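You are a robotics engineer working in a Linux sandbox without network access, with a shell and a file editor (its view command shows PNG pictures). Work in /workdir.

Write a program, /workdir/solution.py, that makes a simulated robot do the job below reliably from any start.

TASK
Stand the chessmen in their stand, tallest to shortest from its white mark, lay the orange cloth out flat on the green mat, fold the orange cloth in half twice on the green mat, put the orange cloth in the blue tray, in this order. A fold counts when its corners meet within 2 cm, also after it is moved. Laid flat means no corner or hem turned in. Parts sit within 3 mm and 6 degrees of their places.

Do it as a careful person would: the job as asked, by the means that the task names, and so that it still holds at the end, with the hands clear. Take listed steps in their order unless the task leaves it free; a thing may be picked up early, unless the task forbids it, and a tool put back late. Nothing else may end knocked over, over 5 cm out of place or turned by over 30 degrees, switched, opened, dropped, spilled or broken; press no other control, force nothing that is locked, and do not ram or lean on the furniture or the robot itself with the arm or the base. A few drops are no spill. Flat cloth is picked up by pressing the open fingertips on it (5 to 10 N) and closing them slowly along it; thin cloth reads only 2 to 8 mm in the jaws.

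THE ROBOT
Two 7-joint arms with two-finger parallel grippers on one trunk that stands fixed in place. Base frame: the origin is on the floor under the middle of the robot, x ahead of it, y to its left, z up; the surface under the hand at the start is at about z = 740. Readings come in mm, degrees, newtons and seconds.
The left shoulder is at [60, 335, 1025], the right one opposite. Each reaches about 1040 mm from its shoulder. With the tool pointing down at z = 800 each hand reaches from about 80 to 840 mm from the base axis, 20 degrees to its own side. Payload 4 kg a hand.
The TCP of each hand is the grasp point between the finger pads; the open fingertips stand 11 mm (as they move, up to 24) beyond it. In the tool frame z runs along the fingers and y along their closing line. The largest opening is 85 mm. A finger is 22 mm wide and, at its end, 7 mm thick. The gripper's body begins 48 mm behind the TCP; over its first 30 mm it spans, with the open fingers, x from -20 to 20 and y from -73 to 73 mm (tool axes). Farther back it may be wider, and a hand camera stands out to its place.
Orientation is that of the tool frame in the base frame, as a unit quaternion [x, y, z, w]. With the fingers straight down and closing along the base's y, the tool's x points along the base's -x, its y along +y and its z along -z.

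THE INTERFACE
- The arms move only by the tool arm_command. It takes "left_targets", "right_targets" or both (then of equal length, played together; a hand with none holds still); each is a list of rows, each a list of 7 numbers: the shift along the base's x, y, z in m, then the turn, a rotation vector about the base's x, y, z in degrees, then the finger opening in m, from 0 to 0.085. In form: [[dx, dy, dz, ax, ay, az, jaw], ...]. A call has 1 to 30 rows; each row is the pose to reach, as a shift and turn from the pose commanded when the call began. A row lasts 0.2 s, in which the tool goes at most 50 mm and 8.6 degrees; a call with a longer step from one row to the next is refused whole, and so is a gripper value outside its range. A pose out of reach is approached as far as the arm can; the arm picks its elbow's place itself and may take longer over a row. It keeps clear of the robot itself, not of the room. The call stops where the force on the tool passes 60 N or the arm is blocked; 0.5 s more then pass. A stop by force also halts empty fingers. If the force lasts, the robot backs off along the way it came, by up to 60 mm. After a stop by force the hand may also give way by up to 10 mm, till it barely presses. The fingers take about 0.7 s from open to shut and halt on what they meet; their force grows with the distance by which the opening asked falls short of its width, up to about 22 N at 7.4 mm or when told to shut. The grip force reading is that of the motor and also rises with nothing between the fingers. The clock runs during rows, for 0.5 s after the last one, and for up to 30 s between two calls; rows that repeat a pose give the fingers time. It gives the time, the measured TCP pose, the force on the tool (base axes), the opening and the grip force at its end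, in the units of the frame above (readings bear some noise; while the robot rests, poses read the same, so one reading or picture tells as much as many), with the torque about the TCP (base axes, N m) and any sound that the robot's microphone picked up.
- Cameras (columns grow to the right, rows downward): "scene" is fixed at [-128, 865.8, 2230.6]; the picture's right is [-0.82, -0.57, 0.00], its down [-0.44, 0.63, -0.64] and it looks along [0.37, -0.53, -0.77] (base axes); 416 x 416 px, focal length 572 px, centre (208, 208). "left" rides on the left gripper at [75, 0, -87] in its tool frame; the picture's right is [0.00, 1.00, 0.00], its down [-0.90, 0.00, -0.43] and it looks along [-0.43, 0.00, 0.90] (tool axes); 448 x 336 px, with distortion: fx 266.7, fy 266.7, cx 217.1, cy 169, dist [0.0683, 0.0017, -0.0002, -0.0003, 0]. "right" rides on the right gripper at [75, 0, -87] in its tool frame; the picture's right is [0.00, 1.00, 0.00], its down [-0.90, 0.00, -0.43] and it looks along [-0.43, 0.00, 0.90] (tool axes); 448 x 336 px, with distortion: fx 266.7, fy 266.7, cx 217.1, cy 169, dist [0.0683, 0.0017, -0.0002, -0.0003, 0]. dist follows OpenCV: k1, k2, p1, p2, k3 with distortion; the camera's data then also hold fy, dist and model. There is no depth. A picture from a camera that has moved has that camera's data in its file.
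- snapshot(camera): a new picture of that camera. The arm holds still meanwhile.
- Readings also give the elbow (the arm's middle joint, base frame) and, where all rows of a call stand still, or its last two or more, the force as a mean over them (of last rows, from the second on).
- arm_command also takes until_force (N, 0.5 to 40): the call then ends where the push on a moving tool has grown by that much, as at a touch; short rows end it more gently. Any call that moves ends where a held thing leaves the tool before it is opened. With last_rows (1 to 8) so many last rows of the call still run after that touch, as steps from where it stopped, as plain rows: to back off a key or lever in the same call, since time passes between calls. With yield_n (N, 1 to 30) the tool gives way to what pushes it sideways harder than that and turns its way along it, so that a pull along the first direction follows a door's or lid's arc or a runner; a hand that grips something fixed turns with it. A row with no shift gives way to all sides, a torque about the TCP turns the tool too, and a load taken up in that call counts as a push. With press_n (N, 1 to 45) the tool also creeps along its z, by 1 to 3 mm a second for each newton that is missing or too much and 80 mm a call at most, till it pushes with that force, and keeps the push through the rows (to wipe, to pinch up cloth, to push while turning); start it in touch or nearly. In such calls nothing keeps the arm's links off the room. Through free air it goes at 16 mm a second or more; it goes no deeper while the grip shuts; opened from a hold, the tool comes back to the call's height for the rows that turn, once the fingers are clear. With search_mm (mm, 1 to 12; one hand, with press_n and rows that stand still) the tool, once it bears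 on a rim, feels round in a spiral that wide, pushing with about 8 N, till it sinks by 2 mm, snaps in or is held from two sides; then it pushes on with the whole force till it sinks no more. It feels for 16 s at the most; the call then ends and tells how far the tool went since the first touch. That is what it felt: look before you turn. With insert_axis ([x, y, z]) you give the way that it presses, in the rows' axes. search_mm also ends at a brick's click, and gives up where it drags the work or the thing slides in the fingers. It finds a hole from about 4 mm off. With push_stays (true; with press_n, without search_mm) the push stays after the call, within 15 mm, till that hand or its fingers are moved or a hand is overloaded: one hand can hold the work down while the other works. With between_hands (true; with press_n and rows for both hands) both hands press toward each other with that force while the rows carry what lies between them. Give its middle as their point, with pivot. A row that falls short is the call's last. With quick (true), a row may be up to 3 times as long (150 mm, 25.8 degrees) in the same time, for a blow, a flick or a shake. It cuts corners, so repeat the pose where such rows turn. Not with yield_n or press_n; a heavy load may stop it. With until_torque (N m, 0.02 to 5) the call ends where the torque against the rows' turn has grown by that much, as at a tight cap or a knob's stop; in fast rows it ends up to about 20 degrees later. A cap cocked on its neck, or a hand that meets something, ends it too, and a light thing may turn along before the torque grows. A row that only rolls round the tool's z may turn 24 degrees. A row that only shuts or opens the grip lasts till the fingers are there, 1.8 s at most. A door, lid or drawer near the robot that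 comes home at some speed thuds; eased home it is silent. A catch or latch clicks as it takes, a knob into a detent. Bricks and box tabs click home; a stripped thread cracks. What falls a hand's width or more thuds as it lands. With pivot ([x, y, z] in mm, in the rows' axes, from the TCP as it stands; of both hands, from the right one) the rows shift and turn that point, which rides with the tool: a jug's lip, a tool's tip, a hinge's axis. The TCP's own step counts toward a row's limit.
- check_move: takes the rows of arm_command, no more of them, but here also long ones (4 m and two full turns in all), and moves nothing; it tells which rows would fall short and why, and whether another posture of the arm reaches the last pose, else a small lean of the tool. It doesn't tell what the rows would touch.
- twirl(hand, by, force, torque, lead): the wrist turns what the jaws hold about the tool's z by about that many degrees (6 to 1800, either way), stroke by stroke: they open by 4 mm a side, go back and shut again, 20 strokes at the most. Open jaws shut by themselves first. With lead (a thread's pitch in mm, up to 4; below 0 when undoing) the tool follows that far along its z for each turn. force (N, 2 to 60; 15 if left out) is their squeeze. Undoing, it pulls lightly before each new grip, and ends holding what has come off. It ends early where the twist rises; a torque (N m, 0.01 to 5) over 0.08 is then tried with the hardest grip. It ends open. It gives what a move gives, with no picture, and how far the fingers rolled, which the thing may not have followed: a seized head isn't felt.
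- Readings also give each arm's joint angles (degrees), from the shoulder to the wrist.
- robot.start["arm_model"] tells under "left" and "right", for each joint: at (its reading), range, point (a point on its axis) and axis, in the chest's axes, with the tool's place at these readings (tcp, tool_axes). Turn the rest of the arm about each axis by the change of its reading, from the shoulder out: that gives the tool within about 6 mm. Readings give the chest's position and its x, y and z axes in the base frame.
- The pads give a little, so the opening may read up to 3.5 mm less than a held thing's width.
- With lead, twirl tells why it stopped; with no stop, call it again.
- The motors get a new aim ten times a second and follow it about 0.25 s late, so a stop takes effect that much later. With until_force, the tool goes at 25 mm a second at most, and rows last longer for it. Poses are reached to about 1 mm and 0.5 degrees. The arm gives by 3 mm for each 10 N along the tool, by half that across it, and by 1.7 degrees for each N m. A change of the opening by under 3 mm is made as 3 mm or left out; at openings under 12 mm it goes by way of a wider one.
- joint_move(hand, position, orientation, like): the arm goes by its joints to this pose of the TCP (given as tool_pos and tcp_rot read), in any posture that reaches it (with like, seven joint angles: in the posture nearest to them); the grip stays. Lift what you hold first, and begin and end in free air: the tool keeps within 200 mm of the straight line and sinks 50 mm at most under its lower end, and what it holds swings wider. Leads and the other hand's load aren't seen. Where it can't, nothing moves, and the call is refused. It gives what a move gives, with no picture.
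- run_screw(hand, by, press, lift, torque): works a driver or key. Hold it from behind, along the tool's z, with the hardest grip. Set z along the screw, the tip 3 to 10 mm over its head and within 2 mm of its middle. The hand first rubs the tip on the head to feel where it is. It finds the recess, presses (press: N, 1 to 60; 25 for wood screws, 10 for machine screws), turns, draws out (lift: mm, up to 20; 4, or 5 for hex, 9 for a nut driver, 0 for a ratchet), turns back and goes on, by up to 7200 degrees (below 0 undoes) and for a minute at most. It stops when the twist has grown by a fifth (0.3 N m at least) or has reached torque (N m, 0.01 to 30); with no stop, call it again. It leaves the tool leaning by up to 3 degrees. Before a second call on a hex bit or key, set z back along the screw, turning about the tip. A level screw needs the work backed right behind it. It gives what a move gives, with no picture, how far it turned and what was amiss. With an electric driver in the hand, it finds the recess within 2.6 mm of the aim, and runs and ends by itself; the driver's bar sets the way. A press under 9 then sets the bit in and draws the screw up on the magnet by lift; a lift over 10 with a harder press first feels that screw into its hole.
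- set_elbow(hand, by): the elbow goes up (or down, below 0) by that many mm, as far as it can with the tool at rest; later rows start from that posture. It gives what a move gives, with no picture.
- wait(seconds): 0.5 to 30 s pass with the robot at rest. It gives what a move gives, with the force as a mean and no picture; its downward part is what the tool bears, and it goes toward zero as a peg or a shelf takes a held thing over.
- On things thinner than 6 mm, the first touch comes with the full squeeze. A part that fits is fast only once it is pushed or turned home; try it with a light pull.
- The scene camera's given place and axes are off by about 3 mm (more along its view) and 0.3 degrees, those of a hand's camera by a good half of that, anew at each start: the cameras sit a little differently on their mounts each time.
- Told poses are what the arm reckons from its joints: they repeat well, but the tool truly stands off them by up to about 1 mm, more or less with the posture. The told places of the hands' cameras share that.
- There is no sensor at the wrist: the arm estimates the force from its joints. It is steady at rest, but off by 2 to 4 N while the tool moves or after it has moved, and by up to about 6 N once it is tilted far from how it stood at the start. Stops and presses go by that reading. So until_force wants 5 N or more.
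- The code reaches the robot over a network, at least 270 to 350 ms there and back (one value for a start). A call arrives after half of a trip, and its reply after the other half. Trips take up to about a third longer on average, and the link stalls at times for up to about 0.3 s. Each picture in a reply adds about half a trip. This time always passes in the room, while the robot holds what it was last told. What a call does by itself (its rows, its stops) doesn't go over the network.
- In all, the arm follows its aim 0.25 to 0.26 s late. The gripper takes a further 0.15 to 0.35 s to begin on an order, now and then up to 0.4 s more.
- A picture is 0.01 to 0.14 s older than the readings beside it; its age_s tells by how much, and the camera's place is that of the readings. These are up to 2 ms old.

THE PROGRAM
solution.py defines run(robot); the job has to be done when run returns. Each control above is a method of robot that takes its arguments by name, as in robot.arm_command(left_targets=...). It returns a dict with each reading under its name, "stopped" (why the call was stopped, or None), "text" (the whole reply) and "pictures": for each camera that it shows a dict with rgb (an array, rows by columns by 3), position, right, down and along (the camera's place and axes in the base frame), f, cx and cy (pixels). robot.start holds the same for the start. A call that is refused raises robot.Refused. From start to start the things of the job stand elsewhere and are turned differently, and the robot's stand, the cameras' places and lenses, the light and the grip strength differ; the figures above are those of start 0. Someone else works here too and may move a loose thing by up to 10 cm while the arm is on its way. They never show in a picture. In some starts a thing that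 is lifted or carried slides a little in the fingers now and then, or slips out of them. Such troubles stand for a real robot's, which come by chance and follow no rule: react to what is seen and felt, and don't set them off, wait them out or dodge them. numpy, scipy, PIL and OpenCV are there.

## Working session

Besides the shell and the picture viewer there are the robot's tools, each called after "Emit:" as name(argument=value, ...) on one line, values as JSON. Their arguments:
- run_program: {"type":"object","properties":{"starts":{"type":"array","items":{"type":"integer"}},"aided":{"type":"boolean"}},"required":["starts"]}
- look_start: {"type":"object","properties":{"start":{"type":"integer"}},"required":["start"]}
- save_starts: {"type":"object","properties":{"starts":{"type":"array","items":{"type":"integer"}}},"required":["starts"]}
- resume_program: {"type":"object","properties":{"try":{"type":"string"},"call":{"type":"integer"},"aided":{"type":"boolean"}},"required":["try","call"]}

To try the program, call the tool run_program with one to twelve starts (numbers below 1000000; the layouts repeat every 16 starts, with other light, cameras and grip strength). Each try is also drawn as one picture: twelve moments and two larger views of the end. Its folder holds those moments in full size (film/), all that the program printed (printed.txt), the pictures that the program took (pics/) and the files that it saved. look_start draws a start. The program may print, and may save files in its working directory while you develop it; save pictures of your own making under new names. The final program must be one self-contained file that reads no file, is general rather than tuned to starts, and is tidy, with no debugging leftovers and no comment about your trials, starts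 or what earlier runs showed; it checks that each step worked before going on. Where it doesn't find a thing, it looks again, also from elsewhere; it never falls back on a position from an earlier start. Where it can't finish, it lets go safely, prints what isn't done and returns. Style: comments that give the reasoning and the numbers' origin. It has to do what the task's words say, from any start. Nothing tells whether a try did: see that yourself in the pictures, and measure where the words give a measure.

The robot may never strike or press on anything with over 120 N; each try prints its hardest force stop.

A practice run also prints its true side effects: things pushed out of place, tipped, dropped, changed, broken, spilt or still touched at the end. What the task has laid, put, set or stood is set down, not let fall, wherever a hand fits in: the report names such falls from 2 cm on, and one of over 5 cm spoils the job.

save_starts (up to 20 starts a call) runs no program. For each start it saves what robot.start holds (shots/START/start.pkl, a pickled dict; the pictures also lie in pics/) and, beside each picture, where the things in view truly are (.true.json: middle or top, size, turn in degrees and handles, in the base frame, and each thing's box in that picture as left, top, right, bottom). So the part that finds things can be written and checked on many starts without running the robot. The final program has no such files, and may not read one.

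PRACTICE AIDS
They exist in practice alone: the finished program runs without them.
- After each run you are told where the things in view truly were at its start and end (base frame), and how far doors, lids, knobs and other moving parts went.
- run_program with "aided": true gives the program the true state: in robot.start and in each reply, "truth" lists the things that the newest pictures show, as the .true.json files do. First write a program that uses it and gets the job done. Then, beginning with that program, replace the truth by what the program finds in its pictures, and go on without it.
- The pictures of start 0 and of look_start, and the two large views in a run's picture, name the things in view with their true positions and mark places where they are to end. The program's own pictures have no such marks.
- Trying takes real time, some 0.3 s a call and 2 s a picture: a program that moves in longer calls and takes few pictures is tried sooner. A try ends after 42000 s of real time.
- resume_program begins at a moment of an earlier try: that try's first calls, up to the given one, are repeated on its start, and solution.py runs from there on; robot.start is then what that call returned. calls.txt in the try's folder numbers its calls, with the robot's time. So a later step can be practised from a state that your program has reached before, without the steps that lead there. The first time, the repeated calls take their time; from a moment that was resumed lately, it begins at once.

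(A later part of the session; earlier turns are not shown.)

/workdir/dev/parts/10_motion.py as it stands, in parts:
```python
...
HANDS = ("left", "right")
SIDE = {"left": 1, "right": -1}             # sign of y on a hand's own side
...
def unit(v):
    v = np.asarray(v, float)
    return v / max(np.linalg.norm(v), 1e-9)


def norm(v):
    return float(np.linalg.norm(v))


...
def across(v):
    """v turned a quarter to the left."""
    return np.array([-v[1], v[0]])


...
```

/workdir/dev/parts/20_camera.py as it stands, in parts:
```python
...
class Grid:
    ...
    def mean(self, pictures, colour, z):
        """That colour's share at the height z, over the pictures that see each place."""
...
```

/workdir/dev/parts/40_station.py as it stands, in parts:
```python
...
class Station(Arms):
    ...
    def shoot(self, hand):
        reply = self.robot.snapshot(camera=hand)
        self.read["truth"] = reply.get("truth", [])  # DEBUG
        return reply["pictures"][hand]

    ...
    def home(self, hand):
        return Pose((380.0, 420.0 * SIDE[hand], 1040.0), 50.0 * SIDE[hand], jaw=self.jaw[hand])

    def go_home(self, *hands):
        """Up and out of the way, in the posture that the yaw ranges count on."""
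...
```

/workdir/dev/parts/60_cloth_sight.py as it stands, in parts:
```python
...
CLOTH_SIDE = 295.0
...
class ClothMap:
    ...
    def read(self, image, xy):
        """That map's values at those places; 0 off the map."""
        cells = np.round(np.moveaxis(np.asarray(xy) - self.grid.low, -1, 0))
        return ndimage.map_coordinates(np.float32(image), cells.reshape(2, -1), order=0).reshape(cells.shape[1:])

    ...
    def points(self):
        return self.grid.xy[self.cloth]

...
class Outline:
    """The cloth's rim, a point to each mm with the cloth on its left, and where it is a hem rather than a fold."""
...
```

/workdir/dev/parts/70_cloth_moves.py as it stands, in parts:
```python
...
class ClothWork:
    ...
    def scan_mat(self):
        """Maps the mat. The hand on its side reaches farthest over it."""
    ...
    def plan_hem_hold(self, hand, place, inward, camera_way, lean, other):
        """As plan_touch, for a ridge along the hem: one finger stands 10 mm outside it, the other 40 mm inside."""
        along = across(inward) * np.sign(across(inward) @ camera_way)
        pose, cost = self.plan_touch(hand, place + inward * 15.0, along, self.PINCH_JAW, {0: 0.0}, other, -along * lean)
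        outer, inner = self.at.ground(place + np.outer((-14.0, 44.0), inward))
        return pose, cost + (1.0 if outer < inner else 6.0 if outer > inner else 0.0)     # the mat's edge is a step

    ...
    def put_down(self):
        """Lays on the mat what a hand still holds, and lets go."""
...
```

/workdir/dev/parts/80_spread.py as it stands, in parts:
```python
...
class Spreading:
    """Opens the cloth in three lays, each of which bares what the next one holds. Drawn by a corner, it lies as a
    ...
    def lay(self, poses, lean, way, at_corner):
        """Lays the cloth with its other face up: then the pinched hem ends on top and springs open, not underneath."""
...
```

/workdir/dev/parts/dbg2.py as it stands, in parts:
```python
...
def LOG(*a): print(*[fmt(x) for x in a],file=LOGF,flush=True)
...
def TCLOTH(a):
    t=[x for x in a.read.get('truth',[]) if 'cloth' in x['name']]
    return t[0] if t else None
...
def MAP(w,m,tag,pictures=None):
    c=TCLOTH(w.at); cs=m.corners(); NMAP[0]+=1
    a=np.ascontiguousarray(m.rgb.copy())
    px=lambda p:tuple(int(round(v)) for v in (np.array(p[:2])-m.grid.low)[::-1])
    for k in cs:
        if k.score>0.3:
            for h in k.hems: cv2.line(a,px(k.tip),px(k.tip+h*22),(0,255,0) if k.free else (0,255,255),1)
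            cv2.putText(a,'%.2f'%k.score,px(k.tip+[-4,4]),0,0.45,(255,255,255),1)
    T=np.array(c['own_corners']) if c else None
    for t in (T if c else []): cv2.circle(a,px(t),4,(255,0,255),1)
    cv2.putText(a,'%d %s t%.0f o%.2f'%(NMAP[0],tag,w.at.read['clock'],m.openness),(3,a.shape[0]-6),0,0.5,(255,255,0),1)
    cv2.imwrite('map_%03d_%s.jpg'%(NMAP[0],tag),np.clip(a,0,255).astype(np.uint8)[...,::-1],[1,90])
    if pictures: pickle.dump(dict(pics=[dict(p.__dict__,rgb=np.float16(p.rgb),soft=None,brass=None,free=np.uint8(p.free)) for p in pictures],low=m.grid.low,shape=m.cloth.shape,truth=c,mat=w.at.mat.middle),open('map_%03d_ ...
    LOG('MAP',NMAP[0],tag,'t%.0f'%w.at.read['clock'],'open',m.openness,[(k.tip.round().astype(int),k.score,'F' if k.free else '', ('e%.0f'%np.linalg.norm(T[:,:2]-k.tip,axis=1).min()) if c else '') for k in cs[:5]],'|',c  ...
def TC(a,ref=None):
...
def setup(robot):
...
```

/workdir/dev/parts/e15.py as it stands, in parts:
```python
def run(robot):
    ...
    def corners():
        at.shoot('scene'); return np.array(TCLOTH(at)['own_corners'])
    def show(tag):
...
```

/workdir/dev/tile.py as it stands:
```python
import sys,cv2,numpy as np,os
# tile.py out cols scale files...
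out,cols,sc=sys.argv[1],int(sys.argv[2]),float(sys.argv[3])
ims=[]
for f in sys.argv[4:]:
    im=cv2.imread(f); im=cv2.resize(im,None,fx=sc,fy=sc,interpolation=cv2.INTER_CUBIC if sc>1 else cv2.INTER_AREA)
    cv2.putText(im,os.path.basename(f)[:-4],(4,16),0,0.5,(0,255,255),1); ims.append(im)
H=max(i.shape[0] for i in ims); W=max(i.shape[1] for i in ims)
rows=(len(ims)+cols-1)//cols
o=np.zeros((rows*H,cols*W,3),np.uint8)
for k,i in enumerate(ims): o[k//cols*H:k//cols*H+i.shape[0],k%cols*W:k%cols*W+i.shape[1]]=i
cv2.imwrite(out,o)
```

```bash
cd /workdir && cat dev/cz.py dev/sm.py dev/mk.sh; cat dev/parts/r2.py dev/parts/r4.py; du -sh runs; df -h /workdir | tail -1
```

```text
import sys,re,glob,numpy as np
# history of each own corner: K kite-pinched, L lay-pinched, then z and deficit in nearly flat scans
def nums(s): return np.array(re.findall(r'-?\d+\.?\d*',s),float)
def square_deficit(T):
    # distance to the opposite and the neighbours tells little for one corner; use parallelogram of the other three
    return None
for d in sys.argv[1:]:
    T=None; out=[]; 
    for l in open(d+'/log.txt'):
        if l.startswith('MAP'):
            v=nums(l.split('| ')[-1])
            if len(v)<14: continue
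            T=v[:12].reshape(4,3)
            if ' scan ' in l and v[13]>0.88:
                D=np.linalg.norm(T[:,None,:2]-T[None,:,:2],axis=-1); s=np.sort(D,1)
                out.append('('+' '.join('%d'%(z-745) for z in T[:,2])+')')
        elif l.lstrip().startswith('pinch') and T is not None:
            hs=re.findall(r' ([lr]) \[([-\d ]+)\]',l); tag=''
            for h,p in hs:
                dist=np.linalg.norm(T[:,:2]-nums(p)[:2],axis=1); k=dist.argmin()
                if dist[k]<48: tag+=('L' if len(hs)==2 else 'K' if h=='r' else 'd')+str(k)
            if tag: out.append(tag)
        elif l.startswith('slide') and (not out or out[-1]!='s'): out.append('s')
        elif l.startswith('FLAT'): out.append('FLAT nl%d ||'%np.argmax(T[:,1]-T[:,0]))
    print(d[5:],' '.join(out)[:420])
import sys,re
# sm.py rundirs : the folding's key lines, short
for d in sys.argv[1:]:
    L=open(d+'/log.txt').read().split('\n'); out=[]
    k=[i for i,l in enumerate(L) if l.startswith(('FLAT','HALF'))]
    if not k: print('==',d[5:],'never flat'); continue
    for l in L[k[0]:]:
        m=re.match(r'(UP|DOWN3|DOWN|LET GO3|LET GO|PINCHED H|PINCHED C|PINCHED3|STAGE3) c(\d+) (\S+) (\S+) (.*)',l)
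        if m:
            t=m.group(1); r=m.group(5); mx=re.search(r'top (\S+) max (\S+) pairs ([\d.]+)(.*)\]$',r)
            if t in('UP','DOWN','DOWN3','STAGE3') or not mx: continue
            if t=='PINCHED H': out.append('H w%s'%m.group(3)[:3])
            elif t=='PINCHED C': out.append('C w%s'%m.group(4)[:3])
            elif t=='PINCHED3': out.append('B w%s/%s'%(m.group(3)[:3],m.group(4)[:3]))
            elif float(mx.group(2))>200:
                import numpy as np
                P=np.array(re.findall(r'-?\d+',r[:r.index(' top')]),float).reshape(4,3); P=P[np.argsort(P[:,1])]; o=[]
                for a in (P[:2],P[2:]): a=a[np.argsort(a[:,2])]; o.append('%d,%d'%tuple(a[1,:2]-a[0,:2]))
                out.append('F1 '+' '.join(o))
            else:
                import numpy as np
                P=np.array(re.findall(r'-?\d+',r[:r.index(' top')]),float).reshape(4,3); P=P[np.argsort(P[:,2])]
                out.append('\n     %s %.0f '%('F2' if t=='LET GO' else 'TRAY',float(mx.group(2)))+' '.join('%d,%d,%d'%tuple(p-[*P[0,:2],745]) for p in P))
        elif l.startswith('GAPS'): out.append('g%.0f'%(sum(map(float,re.findall(r'-?[\d.]+',l)[:4]))/4))
        elif l.startswith('bite'): out.append('t'+re.findall(r'-?[\d.]+',l)[-1].split('.')[0])
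        elif l.startswith('plain'): out.append(l[6:].replace('.00',''))
        elif re.match(r'(lies on|REFUSED|IN TRAY|FOLD FAILED|FAILED|MISSED|SYM)',l) or (l.startswith('    >') and k): out.append(l[:90])
        elif l.startswith('FLAT'): out.append('\n   ')
    print('==',d[5:],' | '.join(out))
#!/bin/bash
cd /workdir/dev/parts; cat [0-9][0-9]_*.py dbg2.py ${1:-run.py} > /workdir/solution.py; python3 -c "import ast;ast.parse(open('/workdir/solution.py').read())"
def run(robot):
    at,w=setup(robot); f=Folding(w)
    flat=Outline(w.scan_mat())
    try: f.pack(f.twice(f.once(flat))); print('DONE')
    except LookAgain as why: print(why); LOG('FAILED',why)
def run(robot):
    at,w=setup(robot); f=Folding(w)
    half=f.look_at(Frame(at.mat.out((-40.0,-7.0)),0.0)); TT(w,'HALF','right')
    try: f.pack(f.twice(half)); print('DONE')
    except LookAgain as why: print(why); LOG('FAILED',why)
Folding.GAP=30.0
5.6G	runs
/dev/vda        252G  7.2G   74G   9% /
```

```bash
cd /workdir && python3 dev/tile.py dev/v.png 4 0.85 runs/116_start121/map_01[6-9]_scan.jpg runs/116_start121/map_02[0-4]_scan.jpg runs/116_start121/map_029_scan.jpg runs/116_start121/map_03[01]_scan.jpg && python3 dev/cz.py runs/116_*
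```

```text
116_start111 K1 K3 d1 L2L3 (0 6 1 13) s (0 6 1 0) FLAT nl1 || K0 d0 d0 K3 L0L2 L0L3 L1L2 L0L3 (3 14 5 16) L1L2 (7 1 3 0) s (4 0 2 0) FLAT nl1 ||
116_start112 K3 d2 L1L0 (0 7 0 0) s (0 8 0 0) FLAT nl2 ||
116_start113 K0 K2 d1 L1L0 K1 d0 L0L1 (4 19 0 0) L3L2 (5 0 12 13) s (0 0 1 10) FLAT nl0 || K3 d3 L2L1 (0 0 22 20) L0L1 (8 13 0 0) L3L2 (0 0 11 12) L0L1 (14 12 0 0) L3L2 (0 0 8 12) L0L1 (10 12 0 0) L0L1 (0 22 4 21) L0L3 (9 4 0 0) L1L2 (0 20 12 21) L0L3 (8 0 0 0) L0L3 (0 14 1 15) L1L2 (5 0 0 0) L1L0 (0 21 4 15) L2L3
116_start115 K3 K2 d1 K0 d3 L3L0 L3L0 (9 7 6 0) L2L1 (0 25 1 19) L3L0 (6 0 3 0) L2L1 (0 15 10 24) L3L0 (8 0 0 0) L2L1 (0 14 10 20) L3L0 (8 0 6 0) L2L1 (0 14 9 22) L3L0 (7 0 0 0) L0L1 (0 17 3 20) s (1 12 2 13) FLAT nl3 ||
116_start116 K3 K3 K0 K3 K1 K0 K0 K0 L2L3 (1 0 0 18) L1L0 (4 11 0 0) L2L3 (0 0 1 14) L1L0 (3 14 0 0) L1L2 (0 12 2 16) s (0 8 2 8) FLAT nl0 ||
116_start117 K3 L1L0 (0 11 3 0) s (0 8 2 0) L2L3 (3 0 0 8) s (2 0 0 6) FLAT nl1 ||
116_start118 K3 L1L0 (0 9 0 0) s (0 9 0 0) FLAT nl2 || K3 L0L1 (0 16 0 14) L3L2 (0 4 0 0) s (0 3 0 0) L0L1 (0 10 0 0) L3L2 (0 0 0 29) (0 0 0 29) L0L1 (0 11 0 0) s (0 11 0 0) FLAT nl3 ||
116_start120 K0 d3 L1L0 d1 d1 (4 -3 0 1) L2L1 (0 12 2 3) s (0 7 1 3) FLAT nl3 ||
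116_start121 K0 d3 K0 K0 d3 K0 d3 L2L3 (-1 12 0 22) L1L0 (10 23 0 0) L2L3 (0 12 0 22) L1L0 (12 20 0 0) L3L0 (3 11 1 30) L2L1 (6 24 1 0) L3L0 (9 11 0 26) L2L1 (6 23 1 0) L3L0 (5 11 0 24) L3L0 (2 21 0 0) L2L1 L3L0 (2 6 0 0) L1L0 L2L3 (6 0 0 0) s (6 0 0 0) L1L0 (0 11 0 17) L0L3 (16 0 0 0) L1L2 (0 24 0 17) L0L3 (4 0 0 0) L1L2 (0 22 4 26) L3L2 (9 0 0 0) L0L1
116_start122 K3 L1L0 (0 20 0 0) L1L2 (0 12 1 15) s (3 4 2 10) FLAT nl0 ||
116_start124 K0 d1 K2 d1 L3L2 L3L0 L1L0 L2L3 (0 0 2 2) s (0 0 1 3) FLAT nl1 ||
116_start125 K1 L3L1 d3 d3 (7 2 0 2) s (2 2 0 0) FLAT nl2 || K1 d3 K0 L2L1 (5 0 6 8) L2L3 (0 12 5 11) L1L0 (1 0 7 2) L2L3 (0 22 5 9) L1L0 L2L3 (0 24 2 7) s (0 16 2 4) FLAT nl1 ||
```

View /workdir/dev/v.png

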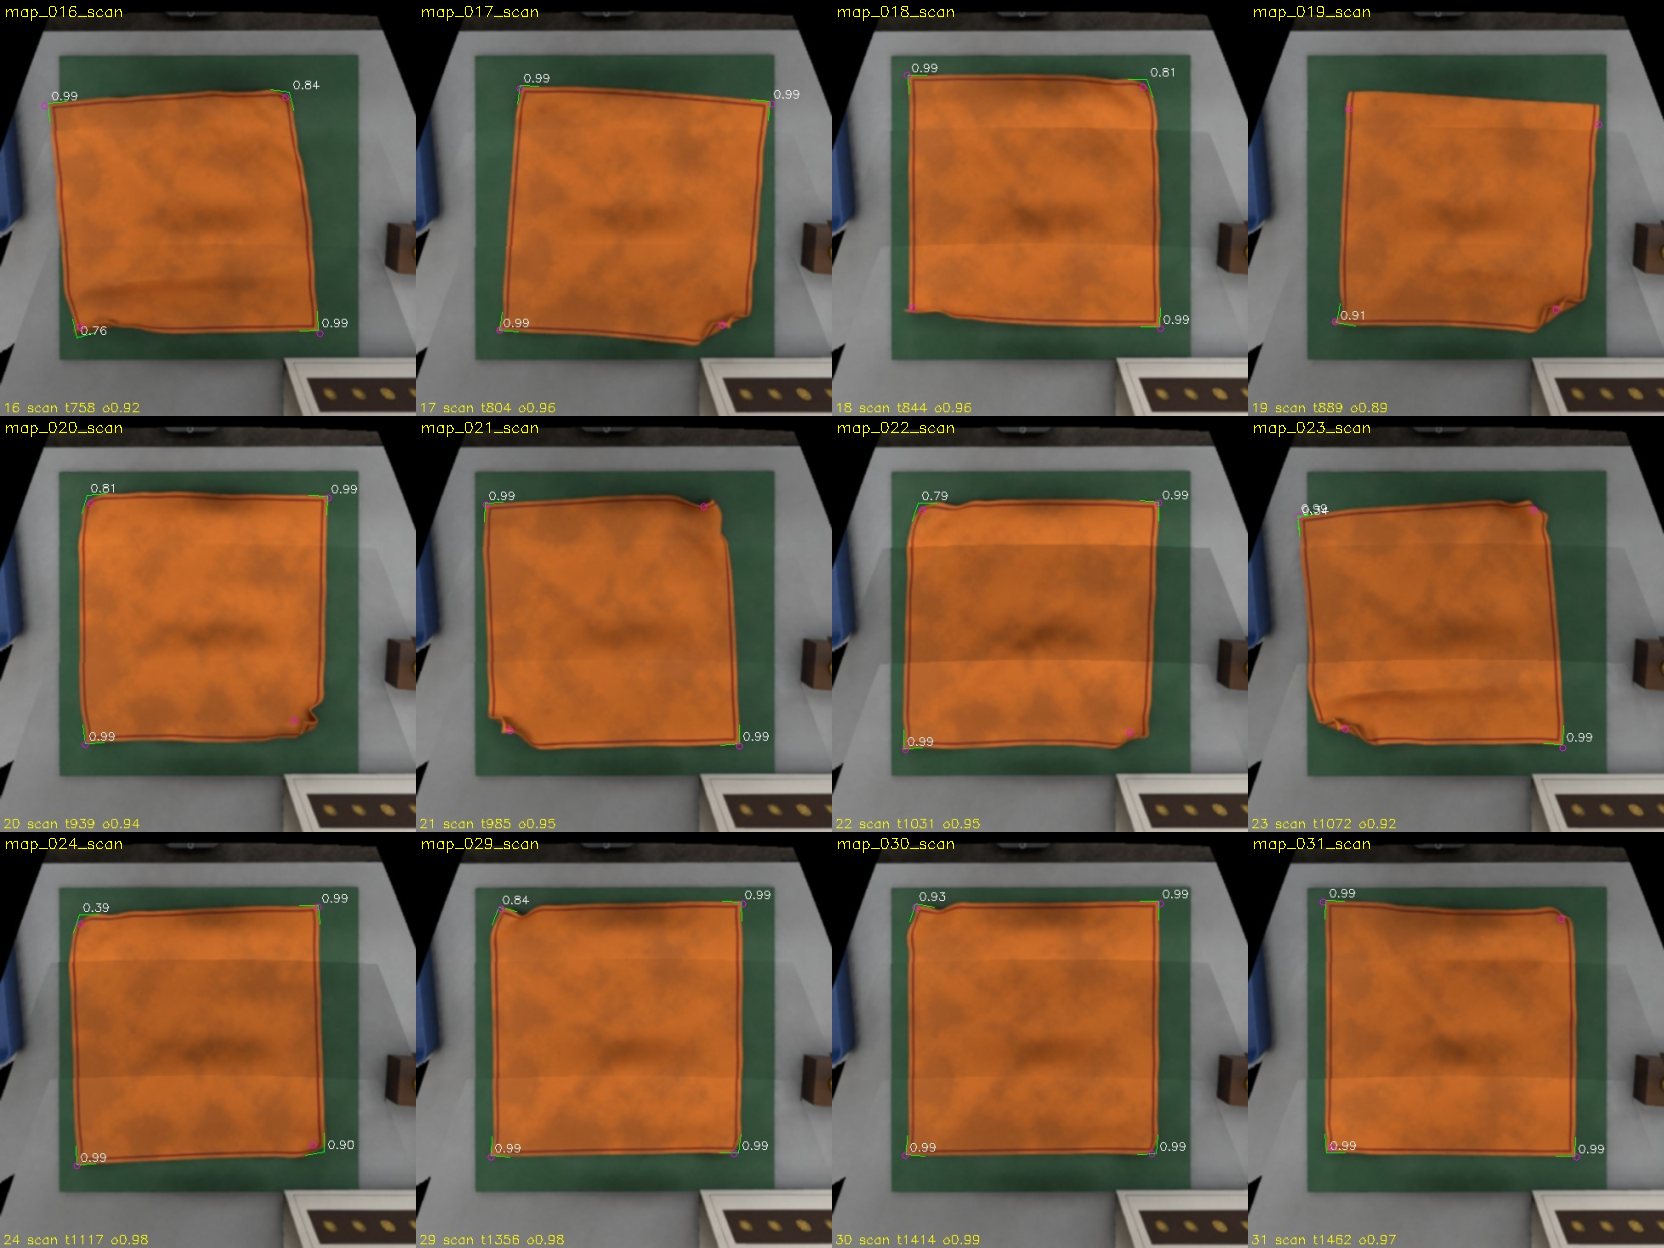

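```bash
cd /workdir && grep -h "OUTLINE\|MAP.*scan\|^lay\|FLAT\|FAILED\|LOOK" runs/116_start118/log.txt | cut -c1-230 | head -14; head -3 runs/116_start118/calls.txt; awk '{print}' runs/116_start118/calls.txt | sed -n '255,330p' | cut -c1-110
```

```text
MAP 1 scan t258 open 0.32 [[[881 -249] 0.99 F e5] [[709 -386] 0.20  e11] [[764 -394] 0.16  e49]] | [[[738 -312 744] [715 -395 756] [905 -367 742] [885 -251 741]] 810.00 0.34]
OUTLINE 0.32 [0.] 394
MAP 3 scan t309 open 0.52 [[[492 35] 0.99 F e1]] | [[[628 -40 747] [491 36 749] [616 -10 745] [792 -198 767]] 785.00 0.52]
MAP 4 scan t357 open 0.54 [[[516 109] 0.99 F e4] [[578 133] 0.44 F e65] [[640 118] 0.41  e122] [[713 -159] 0.39  e42] [[552 16] 0.31  e7]] | [[[524 -110 745] [519 106 745] [554 9 776] [745 -186 760]] 779.00 0.54]
OUTLINE 0.54 [0.] 385
lay True 213.63 [True False]
MAP 5 scan t401 open 0.96 [[[455 -164] 0.99 F e4] [[459 120] 0.99 F e2] [[743 -171] 0.99 F e3] [[758 119] 0.99 F e5]] | [[[743 -174 745] [756 114 754] [461 119 745] [456 -168 745]] 755.00 0.98]
OUTLINE 0.96 [299.1 284.7 287.9 290.3] 0
MAP 6 scan t456 open 0.97 [[[452 -165] 0.99 F e4] [[460 126] 0.99 F e3] [[744 -173] 0.99 F e3] [[760 120] 0.99 F e5]] | [[[745 -176 745] [758 116 754] [462 125 745] [454 -168 745]] 754.00 1.00]
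OUTLINE 0.97 [300. 291.4 291.6 294. ] 0
FLAT 456.00
MAP 7 scan t522 open 0.49 [[[499 110] 0.99 F e2] [[503 -184] 0.99 F e2]] | [[[505 -187 745] [501 108 745] [500 107 746] [504 -186 746]] 762.00 0.51]
MAP 8 scan t605 open 0.26 [[[469 64] 0.49 F e5] [[474 68] 0.33 F e5]] | [[[479 69 746] [474 63 746] [488 66 751] [489 66 745]] 772.00 0.27]
FOLD FAILED the top layer's corner doesn't show 605.00
1 2.9 s joint_move
2 6.3 s joint_move
3 8.3 s arm_command
255 496.0 s arm_command
256 509.2 s joint_move
257 510.8 s arm_command
258 516.2 s arm_command
259 520.2 s arm_command
260 520.5 s snapshot
261 522.2 s arm_command
262 522.5 s snapshot
263 523.9 s arm_command
264 528.0 s joint_move
265 531.6 s arm_command
266 533.6 s arm_command
267 535.0 s arm_command
268 535.3 s snapshot
269 538.1 s arm_command
270 538.4 s snapshot
271 540.4 s arm_command
272 541.8 s arm_command
273 542.0 s snapshot
274 549.7 s arm_command
275 551.5 s arm_command
276 551.8 s snapshot
277 553.9 s arm_command
278 558.7 s arm_command
279 559.0 s snapshot
280 561.1 s arm_command
281 562.5 s arm_command
282 562.7 s snapshot
283 571.7 s arm_command
284 573.5 s arm_command
285 573.7 s snapshot
286 576.3 s arm_command
287 576.6 s snapshot
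288 579.7 s arm_command
289 583.3 s arm_command
290 583.6 s snapshot
291 586.9 s arm_command
292 587.2 s snapshot
293 589.5 s arm_command
294 590.4 s arm_command
295 596.2 s joint_move
296 601.4 s arm_command
297 603.0 s arm_command
298 603.3 s snapshot
299 605.0 s arm_command
300 605.3 s snapshot
301 607.5 s arm_command
302 609.5 s arm_command
303 610.5 s arm_command
304 614.6 s joint_move
305 617.0 s arm_command
306 617.3 s snapshot
307 619.4 s arm_command
308 619.7 s snapshot
309 621.7 s arm_command
310 622.0 s snapshot
311 624.7 s arm_command
312 625.0 s snapshot
313 628.5 s arm_command
314 628.8 s snapshot
315 630.6 s arm_command
316 630.9 s snapshot
317 636.6 s arm_command
318 639.5 s arm_command
319 639.8 s snapshot
320 641.5 s arm_command
321 643.4 s arm_command
322 644.8 s arm_command
323 653.0 s arm_command
324 655.3 s arm_command
325 658.3 s arm_command
326 663.5 s arm_command
327 665.5 s arm_command
328 670.3 s arm_command
329 673.6 s arm_command
330 673.9 s snapshot
```

```bash
cd /workdir && grep -n "" runs/116_start118/calls.txt | awk -F'[: ]' '$3>395 && $3<408' | head; cat > dev/parts/e16.py <<'EOF'
def run(robot):
    at,w=setup(robot); s=Spreading(w)
    def corners():
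        at.shoot('scene'); return np.array(TCLOTH(at)['own_corners'])
    at.go_home(*HANDS)
    Outline.HOLD=HOLD
    for n in range(N):
        T=corners(); near=np.argsort(T[:,0])[:2]; near=near[np.argsort(-T[near,1])]
        a,b=T[near,:2]; mid=T[:,:2].mean(0); line=unit(a-b); inward=across(line)*np.sign(across(line)@(mid-a))
        cloth=w.scan_mat(); o=Outline(cloth)
        m=(a+b)/2; span=CLOTH_SIDE-2*HOLD; lean=max(215-span,0)/3.5; poses={}
        for hand in HANDS:
            p=m+SIDE[hand]*line*span/2; p=o.points[np.argmin(np.linalg.norm(o.points-p,axis=1))]
            poses[hand],cost=w.plan_hem_hold(hand,p,inward,-SIDE[hand]*line,lean,poses.get('left') or at.home('right'))
        try: s.lay(poses,lean,1.0,(True,True))
        except LookAgain as e: LOG('LOOK',e); w.put_down()
        at.go_home(*HANDS); T=corners()
        D=np.sort(np.linalg.norm(T[:,None,:2]-T[None,:,:2],axis=-1),1)
        LOG('RESULT hold',HOLD,'held',near,'z',(T[:,2]-745).round(),'sides',D[:,1:3].round().ravel(),'open',TCLOTH(at)['lies_open'],'top',TCLOTH(at)['top_z'])
    w.scan_mat()
EOF
(cat dev/parts/e16.py; echo "HOLD,N=50.0,4") > dev/parts/e.py; bash dev/mk.sh e.py
```

```text
205:205 396.6 s arm_command
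206:206 396.9 s snapshot
207:207 398.5 s arm_command
208:208 398.8 s snapshot
209:209 400.7 s arm_command
210:210 401.0 s snapshot
211:211 402.6 s arm_command
212:212 406.9 s joint_move
```

Emit:
resume_program(try="116_start118", call=210, aided=true)

```text
start 118: the program ran to its end; ended at 617 s after 95 calls; force stops 0; side effects: none; picture: runs/120_start118/film.png
truly, at the start (base frame, mm): walnut display stand middle [638.0, 326.0, 750.0], turned -91.0 degrees; brass king middle [523.0, 223.0, 780.0], turned -88.0 degrees; brass queen middle [444.0, 397.0, 775.0], turned 146.0 degrees; brass bishop middle [723.0, 190.0, 770.0], turned -25.0 degrees; brass rook middle [546.0, 325.0, 765.0], turned 95.0 degrees; brass pawn middle [461.0, 261.0, 761.0], turned 45.0 degrees; brass pawn middle [699.0, 392.0, 761.0], turned -19.0 degrees; orange cloth middle [808.0, -362.0, 758.0], its own corners [[738.0, -312.0, 744.0], [715.0, -395.0, 756.0], [905.0, -367.0, 742.0], [885.0, -251.0, 741.0]], 34% lying open; green mat top [612.0, -30.0, 744.0], turned 90.0 degrees; blue tray top [559.0, -392.0, 744.0], turned 71.0 degrees; blue tray middle [559.0, -392.0, 752.0], turned -109.0 degrees; chessmen leaflet middle [886.0, 270.0, 873.0], turned -90.0 degrees
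truly, at the end (base frame, mm): walnut display stand middle [638.0, 327.0, 750.0], turned -91.0 degrees; brass king middle [641.0, 432.0, 792.0], turned -80.0 degrees; brass queen middle [639.0, 390.0, 787.0], turned 153.0 degrees; brass bishop middle [638.0, 348.0, 782.0], turned -16.0 degrees; brass rook middle [638.0, 306.0, 777.0], turned 103.0 degrees; brass pawn middle [637.0, 264.0, 773.0], turned 55.0 degrees; brass pawn middle [635.0, 222.0, 773.0], turned -65.0 degrees; orange cloth middle [610.0, -35.0, 745.0], its own corners [[757.0, -185.0, 745.0], [758.0, 110.0, 755.0], [465.0, 114.0, 745.0], [461.0, -182.0, 745.0]], 100% lying open; green mat top [612.0, -30.0, 744.0], turned 90.0 degrees; blue tray top [559.0, -392.0, 744.0], turned 71.0 degrees; chessmen leaflet middle [886.0, 270.0, 873.0], turned -90.0 degrees; blue tray middle [559.0, -392.0, 752.0], turned -109.0 degrees
```

```bash
cd /workdir && ls runs | tail -3; grep -h "RESULT\|LOOK\|MISSED" runs/120_start118/log.txt | cut -c1-230; python3 dev/tile.py dev/v.png 5 0.7 runs/120_start118/map_*_scan.jpg
```

```text
118_start121
119_start121
120_start118
RESULT hold 50.00 held [2 3] z [0. 0. 0. 11.] sides [290. 292. 292. 295. 289. 295. 289. 290.] open 0.99 top 756.00
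RESULT hold 50.00 held [1 0] z [0. 10. 0. 0.] sides [294. 296. 293. 294. 293. 295. 295. 296.] open 1.00 top 755.00
RESULT hold 50.00 held [2 3] z [0. 0. 0. 13.] sides [292. 293. 293. 296. 296. 296. 292. 296.] open 0.99 top 758.00
RESULT hold 50.00 held [1 0] z [0. 10. 0. 0.] sides [295. 296. 293. 295. 293. 296. 296. 296.] open 1.00 top 755.00
```

View /workdir/dev/v.png

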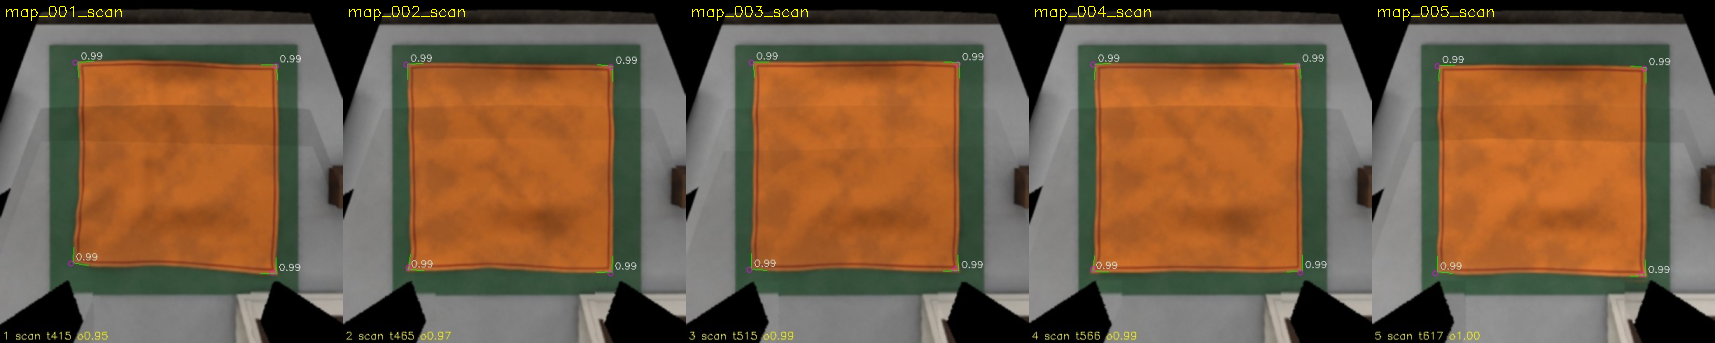

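```bash
cd /workdir && (cat dev/parts/e16.py; echo "HOLD,N=22.0,4") > dev/parts/e.py; bash dev/mk.sh e.py
```

```text
(no output)
```

Emit:
resume_program(try="116_start118", call=210, aided=true)

```text
start 118: the program ran to its end; ended at 613 s after 95 calls; force stops 0; side effects: none; picture: runs/121_start118/film.png
truly, at the start (base frame, mm): walnut display stand middle [638.0, 326.0, 750.0], turned -91.0 degrees; brass king middle [523.0, 223.0, 780.0], turned -88.0 degrees; brass queen middle [444.0, 397.0, 775.0], turned 146.0 degrees; brass bishop middle [723.0, 190.0, 770.0], turned -25.0 degrees; brass rook middle [546.0, 325.0, 765.0], turned 95.0 degrees; brass pawn middle [461.0, 261.0, 761.0], turned 45.0 degrees; brass pawn middle [699.0, 392.0, 761.0], turned -19.0 degrees; orange cloth middle [808.0, -362.0, 758.0], its own corners [[738.0, -312.0, 744.0], [715.0, -395.0, 756.0], [905.0, -367.0, 742.0], [885.0, -251.0, 741.0]], 34% lying open; green mat top [612.0, -30.0, 744.0], turned 90.0 degrees; blue tray top [559.0, -392.0, 744.0], turned 71.0 degrees; blue tray middle [559.0, -392.0, 752.0], turned -109.0 degrees; chessmen leaflet middle [886.0, 270.0, 873.0], turned -90.0 degrees
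truly, at the end (base frame, mm): walnut display stand middle [638.0, 327.0, 750.0], turned -91.0 degrees; brass king middle [641.0, 432.0, 792.0], turned -80.0 degrees; brass queen middle [639.0, 390.0, 787.0], turned 153.0 degrees; brass bishop middle [638.0, 348.0, 782.0], turned -16.0 degrees; brass rook middle [638.0, 306.0, 777.0], turned 103.0 degrees; brass pawn middle [637.0, 264.0, 773.0], turned 55.0 degrees; brass pawn middle [635.0, 222.0, 773.0], turned -65.0 degrees; orange cloth middle [614.0, -38.0, 745.0], its own corners [[762.0, -188.0, 745.0], [759.0, 108.0, 756.0], [465.0, 112.0, 745.0], [465.0, -186.0, 745.0]], 100% lying open; green mat top [612.0, -30.0, 744.0], turned 90.0 degrees; blue tray top [559.0, -392.0, 744.0], turned 71.0 degrees; chessmen leaflet middle [886.0, 270.0, 873.0], turned -90.0 degrees; blue tray middle [559.0, -392.0, 752.0], turned -109.0 degrees
```

```bash
cd /workdir; d=$(ls -d runs/* | tail -1); echo $d; grep -h "RESULT\|LOOK\|MISSED" $d/log.txt | cut -c1-230
```

```text
runs/121_start118
RESULT hold 22.00 held [2 3] z [0. 0. 0. 14.] sides [288. 295. 295. 297. 289. 297. 288. 289.] open 1.00 top 759.00
RESULT hold 22.00 held [1 0] z [0. 11. 0. 0.] sides [297. 297. 294. 297. 294. 296. 296. 297.] open 1.00 top 756.00
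RESULT hold 22.00 held [2 3] z [0. 0. 0. 12.] sides [294. 298. 297. 298. 297. 297. 294. 297.] open 1.00 top 757.00
RESULT hold 22.00 held [1 0] z [0. 11. 0. 0.] sides [296. 297. 294. 296. 294. 298. 297. 298.] open 1.00 top 756.00
```

```bash
cd /workdir && (cat dev/parts/e16.py; echo "HOLD,N=52.0,4") > dev/parts/e.py; bash dev/mk.sh e.py
```

```text
(no output)
```

Emit:
resume_program(try="116_start121", call=462, aided=true)

```text
start 121: the program ran to its end; ended at 1260 s after 97 calls; force stops 0; side effects: none; picture: runs/122_start121/film.png
truly, at the start (base frame, mm): walnut display stand middle [566.0, 415.0, 750.0], turned -94.0 degrees; brass king middle [338.0, 311.0, 780.0], turned -101.0 degrees; brass queen middle [385.0, 500.0, 775.0], turned 99.0 degrees; brass bishop middle [388.0, 269.0, 770.0], turned -130.0 degrees; brass rook middle [436.0, 280.0, 765.0], turned 137.0 degrees; brass pawn middle [430.0, 342.0, 761.0], turned -76.0 degrees; brass pawn middle [488.0, 267.0, 761.0], turned -26.0 degrees; orange cloth middle [706.0, -273.0, 758.0], its own corners [[673.0, -188.0, 741.0], [610.0, -253.0, 754.0], [790.0, -327.0, 741.0], [776.0, -209.0, 745.0]], 29% lying open; green mat top [512.0, 70.0, 744.0], turned 90.0 degrees; blue tray top [437.0, -259.0, 744.0], turned 95.0 degrees; blue tray middle [437.0, -259.0, 752.0], turned -85.0 degrees; chessmen leaflet middle [786.0, 370.0, 873.0], turned -90.0 degrees
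truly, at the end (base frame, mm): walnut display stand middle [566.0, 415.0, 750.0], turned -94.0 degrees; brass king middle [573.0, 520.0, 792.0], turned -96.0 degrees; brass queen middle [570.0, 478.0, 787.0], turned 108.0 degrees; brass bishop middle [568.0, 436.0, 782.0], turned -113.0 degrees; brass rook middle [565.0, 394.0, 777.0], turned 153.0 degrees; brass pawn middle [562.0, 352.0, 773.0], turned -64.0 degrees; brass pawn middle [559.0, 310.0, 773.0], turned -19.0 degrees; orange cloth middle [511.0, 94.0, 748.0], its own corners [[650.0, -58.0, 750.0], [370.0, -13.0, 748.0], [408.0, 250.0, 745.0], [613.0, 200.0, 771.0]], 91% lying open; green mat top [512.0, 70.0, 744.0], turned 90.0 degrees; blue tray top [437.0, -259.0, 744.0], turned 95.0 degrees; blue tray middle [437.0, -259.0, 752.0], turned -85.0 degrees; chessmen leaflet middle [786.0, 370.0, 873.0], turned -90.0 degrees
```

```bash
cd /workdir; d=$(ls -d runs/* | tail -1); echo $d; grep -h "RESULT\|LOOK\|MISSED" $d/log.txt | cut -c1-230; python3 dev/tile.py dev/v.png 5 0.7 $d/map_*_scan.jpg
```

```text
runs/122_start121
RESULT hold 52.00 held [2 1] z [4. 28. 0. 0.] sides [259. 269. 259. 259. 259. 290. 269. 290.] open 0.98 top 773.00
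RESULT hold 52.00 held [3 0] z [9. 10. 0. 25.] sides [228. 264. 228. 272. 239. 272. 239. 264.] open 0.87 top 771.00
RESULT hold 52.00 held [2 1] z [3. 22. 2. 0.] sides [254. 261. 254. 258. 258. 289. 261. 289.] open 0.97 top 772.00
RESULT hold 52.00 held [3 0] z [5. 3. 0. 26.] sides [261. 284. 266. 284. 211. 266. 211. 261.] open 0.91 top 774.00
```

View /workdir/dev/v.png

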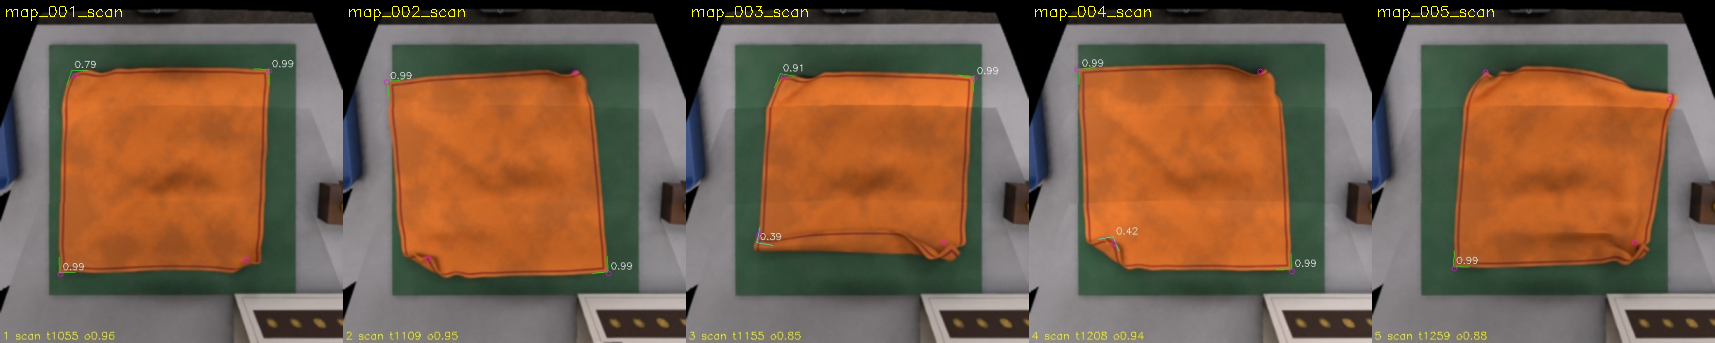

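```bash
cd /workdir && cat > dev/ear.py <<'EOF'
import sys,re,glob,numpy as np
def nums(s): return np.array(re.findall(r'-?\d+\.?\d*',s),float)
rows=[]
for d in sys.argv[1:]:
    try: L=open(d+'/log.txt').read().split('\n')
    except: continue
    T=None; hist={1:'',3:'',0:'',2:''}; pend=[]
    if not any(l.startswith('CHESS') or 'MAP 1 scan' in l for l in L): continue
    first=True
    for l in L:
        if l.startswith('MAP'):
            v=nums(l.split('| ')[-1])
            if len(v)<14: continue
            if first and v[13]>0.6: break
            first=False
            T=v[:12].reshape(4,3)
            if ' scan ' in l:
                if v[13]>0.85:
                    for k,dist,along,h,z0 in pend: rows.append((k%2,dist,along,h,z0,T[k,2]-745,d[5:]))
                pend=[]
        elif l.lstrip().startswith('pinch') and T is not None:
            hs=re.findall(r' ([lr]) \[([-\d ]+)\] y(-?\d+)',l); pend=[]
            for h,p,y in hs:
                p=nums(p)[:2]; dist=np.linalg.norm(T[:,:2]-p,axis=1); k=dist.argmin()
                if len(hs)==2:
                    u=np.array([np.cos(np.radians(float(y))),np.sin(np.radians(float(y)))])
                    if dist[k]<100: pend.append((k,dist[k],abs((p-T[k,:2])@u),hist[k],T[k,2]-745))
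                if dist[k]<48: hist[k]+=('L' if len(hs)==2 else 'K' if h=='r' else 'd')
        elif l.startswith('FLAT'): break
for odd in (1,):
  for tag,f in (('fresh',lambda h:h==''),('K/d only',lambda h:h and 'L' not in h),('L before',lambda h:'L' in h)):
    R=sorted([r for r in rows if r[0]==odd and f(r[3])],key=lambda r:r[2])
    print(tag,len(R),' '.join('a%.0f:%.0f%s'%(r[2],r[5],'^' if r[4]>7 else '') for r in R))
EOF
python3 dev/ear.py runs/0[3-9]* runs/1*
```

```text
fresh 31 a5:23^ a6:14 a18:0 a19:12 a19:9 a19:16 a20:15 a20:15 a21:7 a21:15 a21:16 a21:13 a22:7 a22:13 a22:25 a22:9 a22:13 a22:10 a23:15 a23:12 a23:11 a23:10 a23:20 a23:11 a23:13 a23:10 a24:12 a24:10 a25:14 a27:17 a38:0
K/d only 40 a0:20^ a1:15 a6:22^ a8:22 a12:18 a14:20 a17:19 a18:0^ a18:0^ a18:19 a18:15 a19:13^ a19:25 a19:14 a19:10 a19:0 a20:0 a20:7 a20:8 a20:20 a21:20 a21:7 a22:17 a23:0 a23:11 a23:2 a23:20 a23:12 a23:16 a23:15 a23:9 a24:12 a24:20 a24:7 a24:16 a25:15 a26:17 a26:4 a27:13 a59:27
L before 72 a0:23^ a2:20^ a2:33 a2:30 a3:11 a5:24^ a6:6 a7:0^ a7:22 a10:0^ a11:26 a11:0^ a11:2^ a12:0^ a13:12^ a13:0^ a14:10^ a14:12^ a15:0^ a15:11^ a15:12^ a15:0^ a16:8^ a16:0 a17:0 a17:10^ a17:11^ a17:11^ a17:11^ a17:10^ a17:24 a18:0^ a18:10^ a18:0^ a18:19 a18:14 a18:0^ a18:0^ a19:0^ a19:17 a19:5^ a19:14 a19:4^ a20:2^ a20:0 a21:20 a21:17 a21:3 a21:18 a21:14 a21:17 a22:24 a22:21 a22:5 a22:15 a22:21 a23:17 a23:10 a23:19 a23:17 a23:14 a23:14 a23:16 a23:16 a24:18 a24:21 a24:0^ a24:22 a25:17^ a26:14 a27:0^ a30:12
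```

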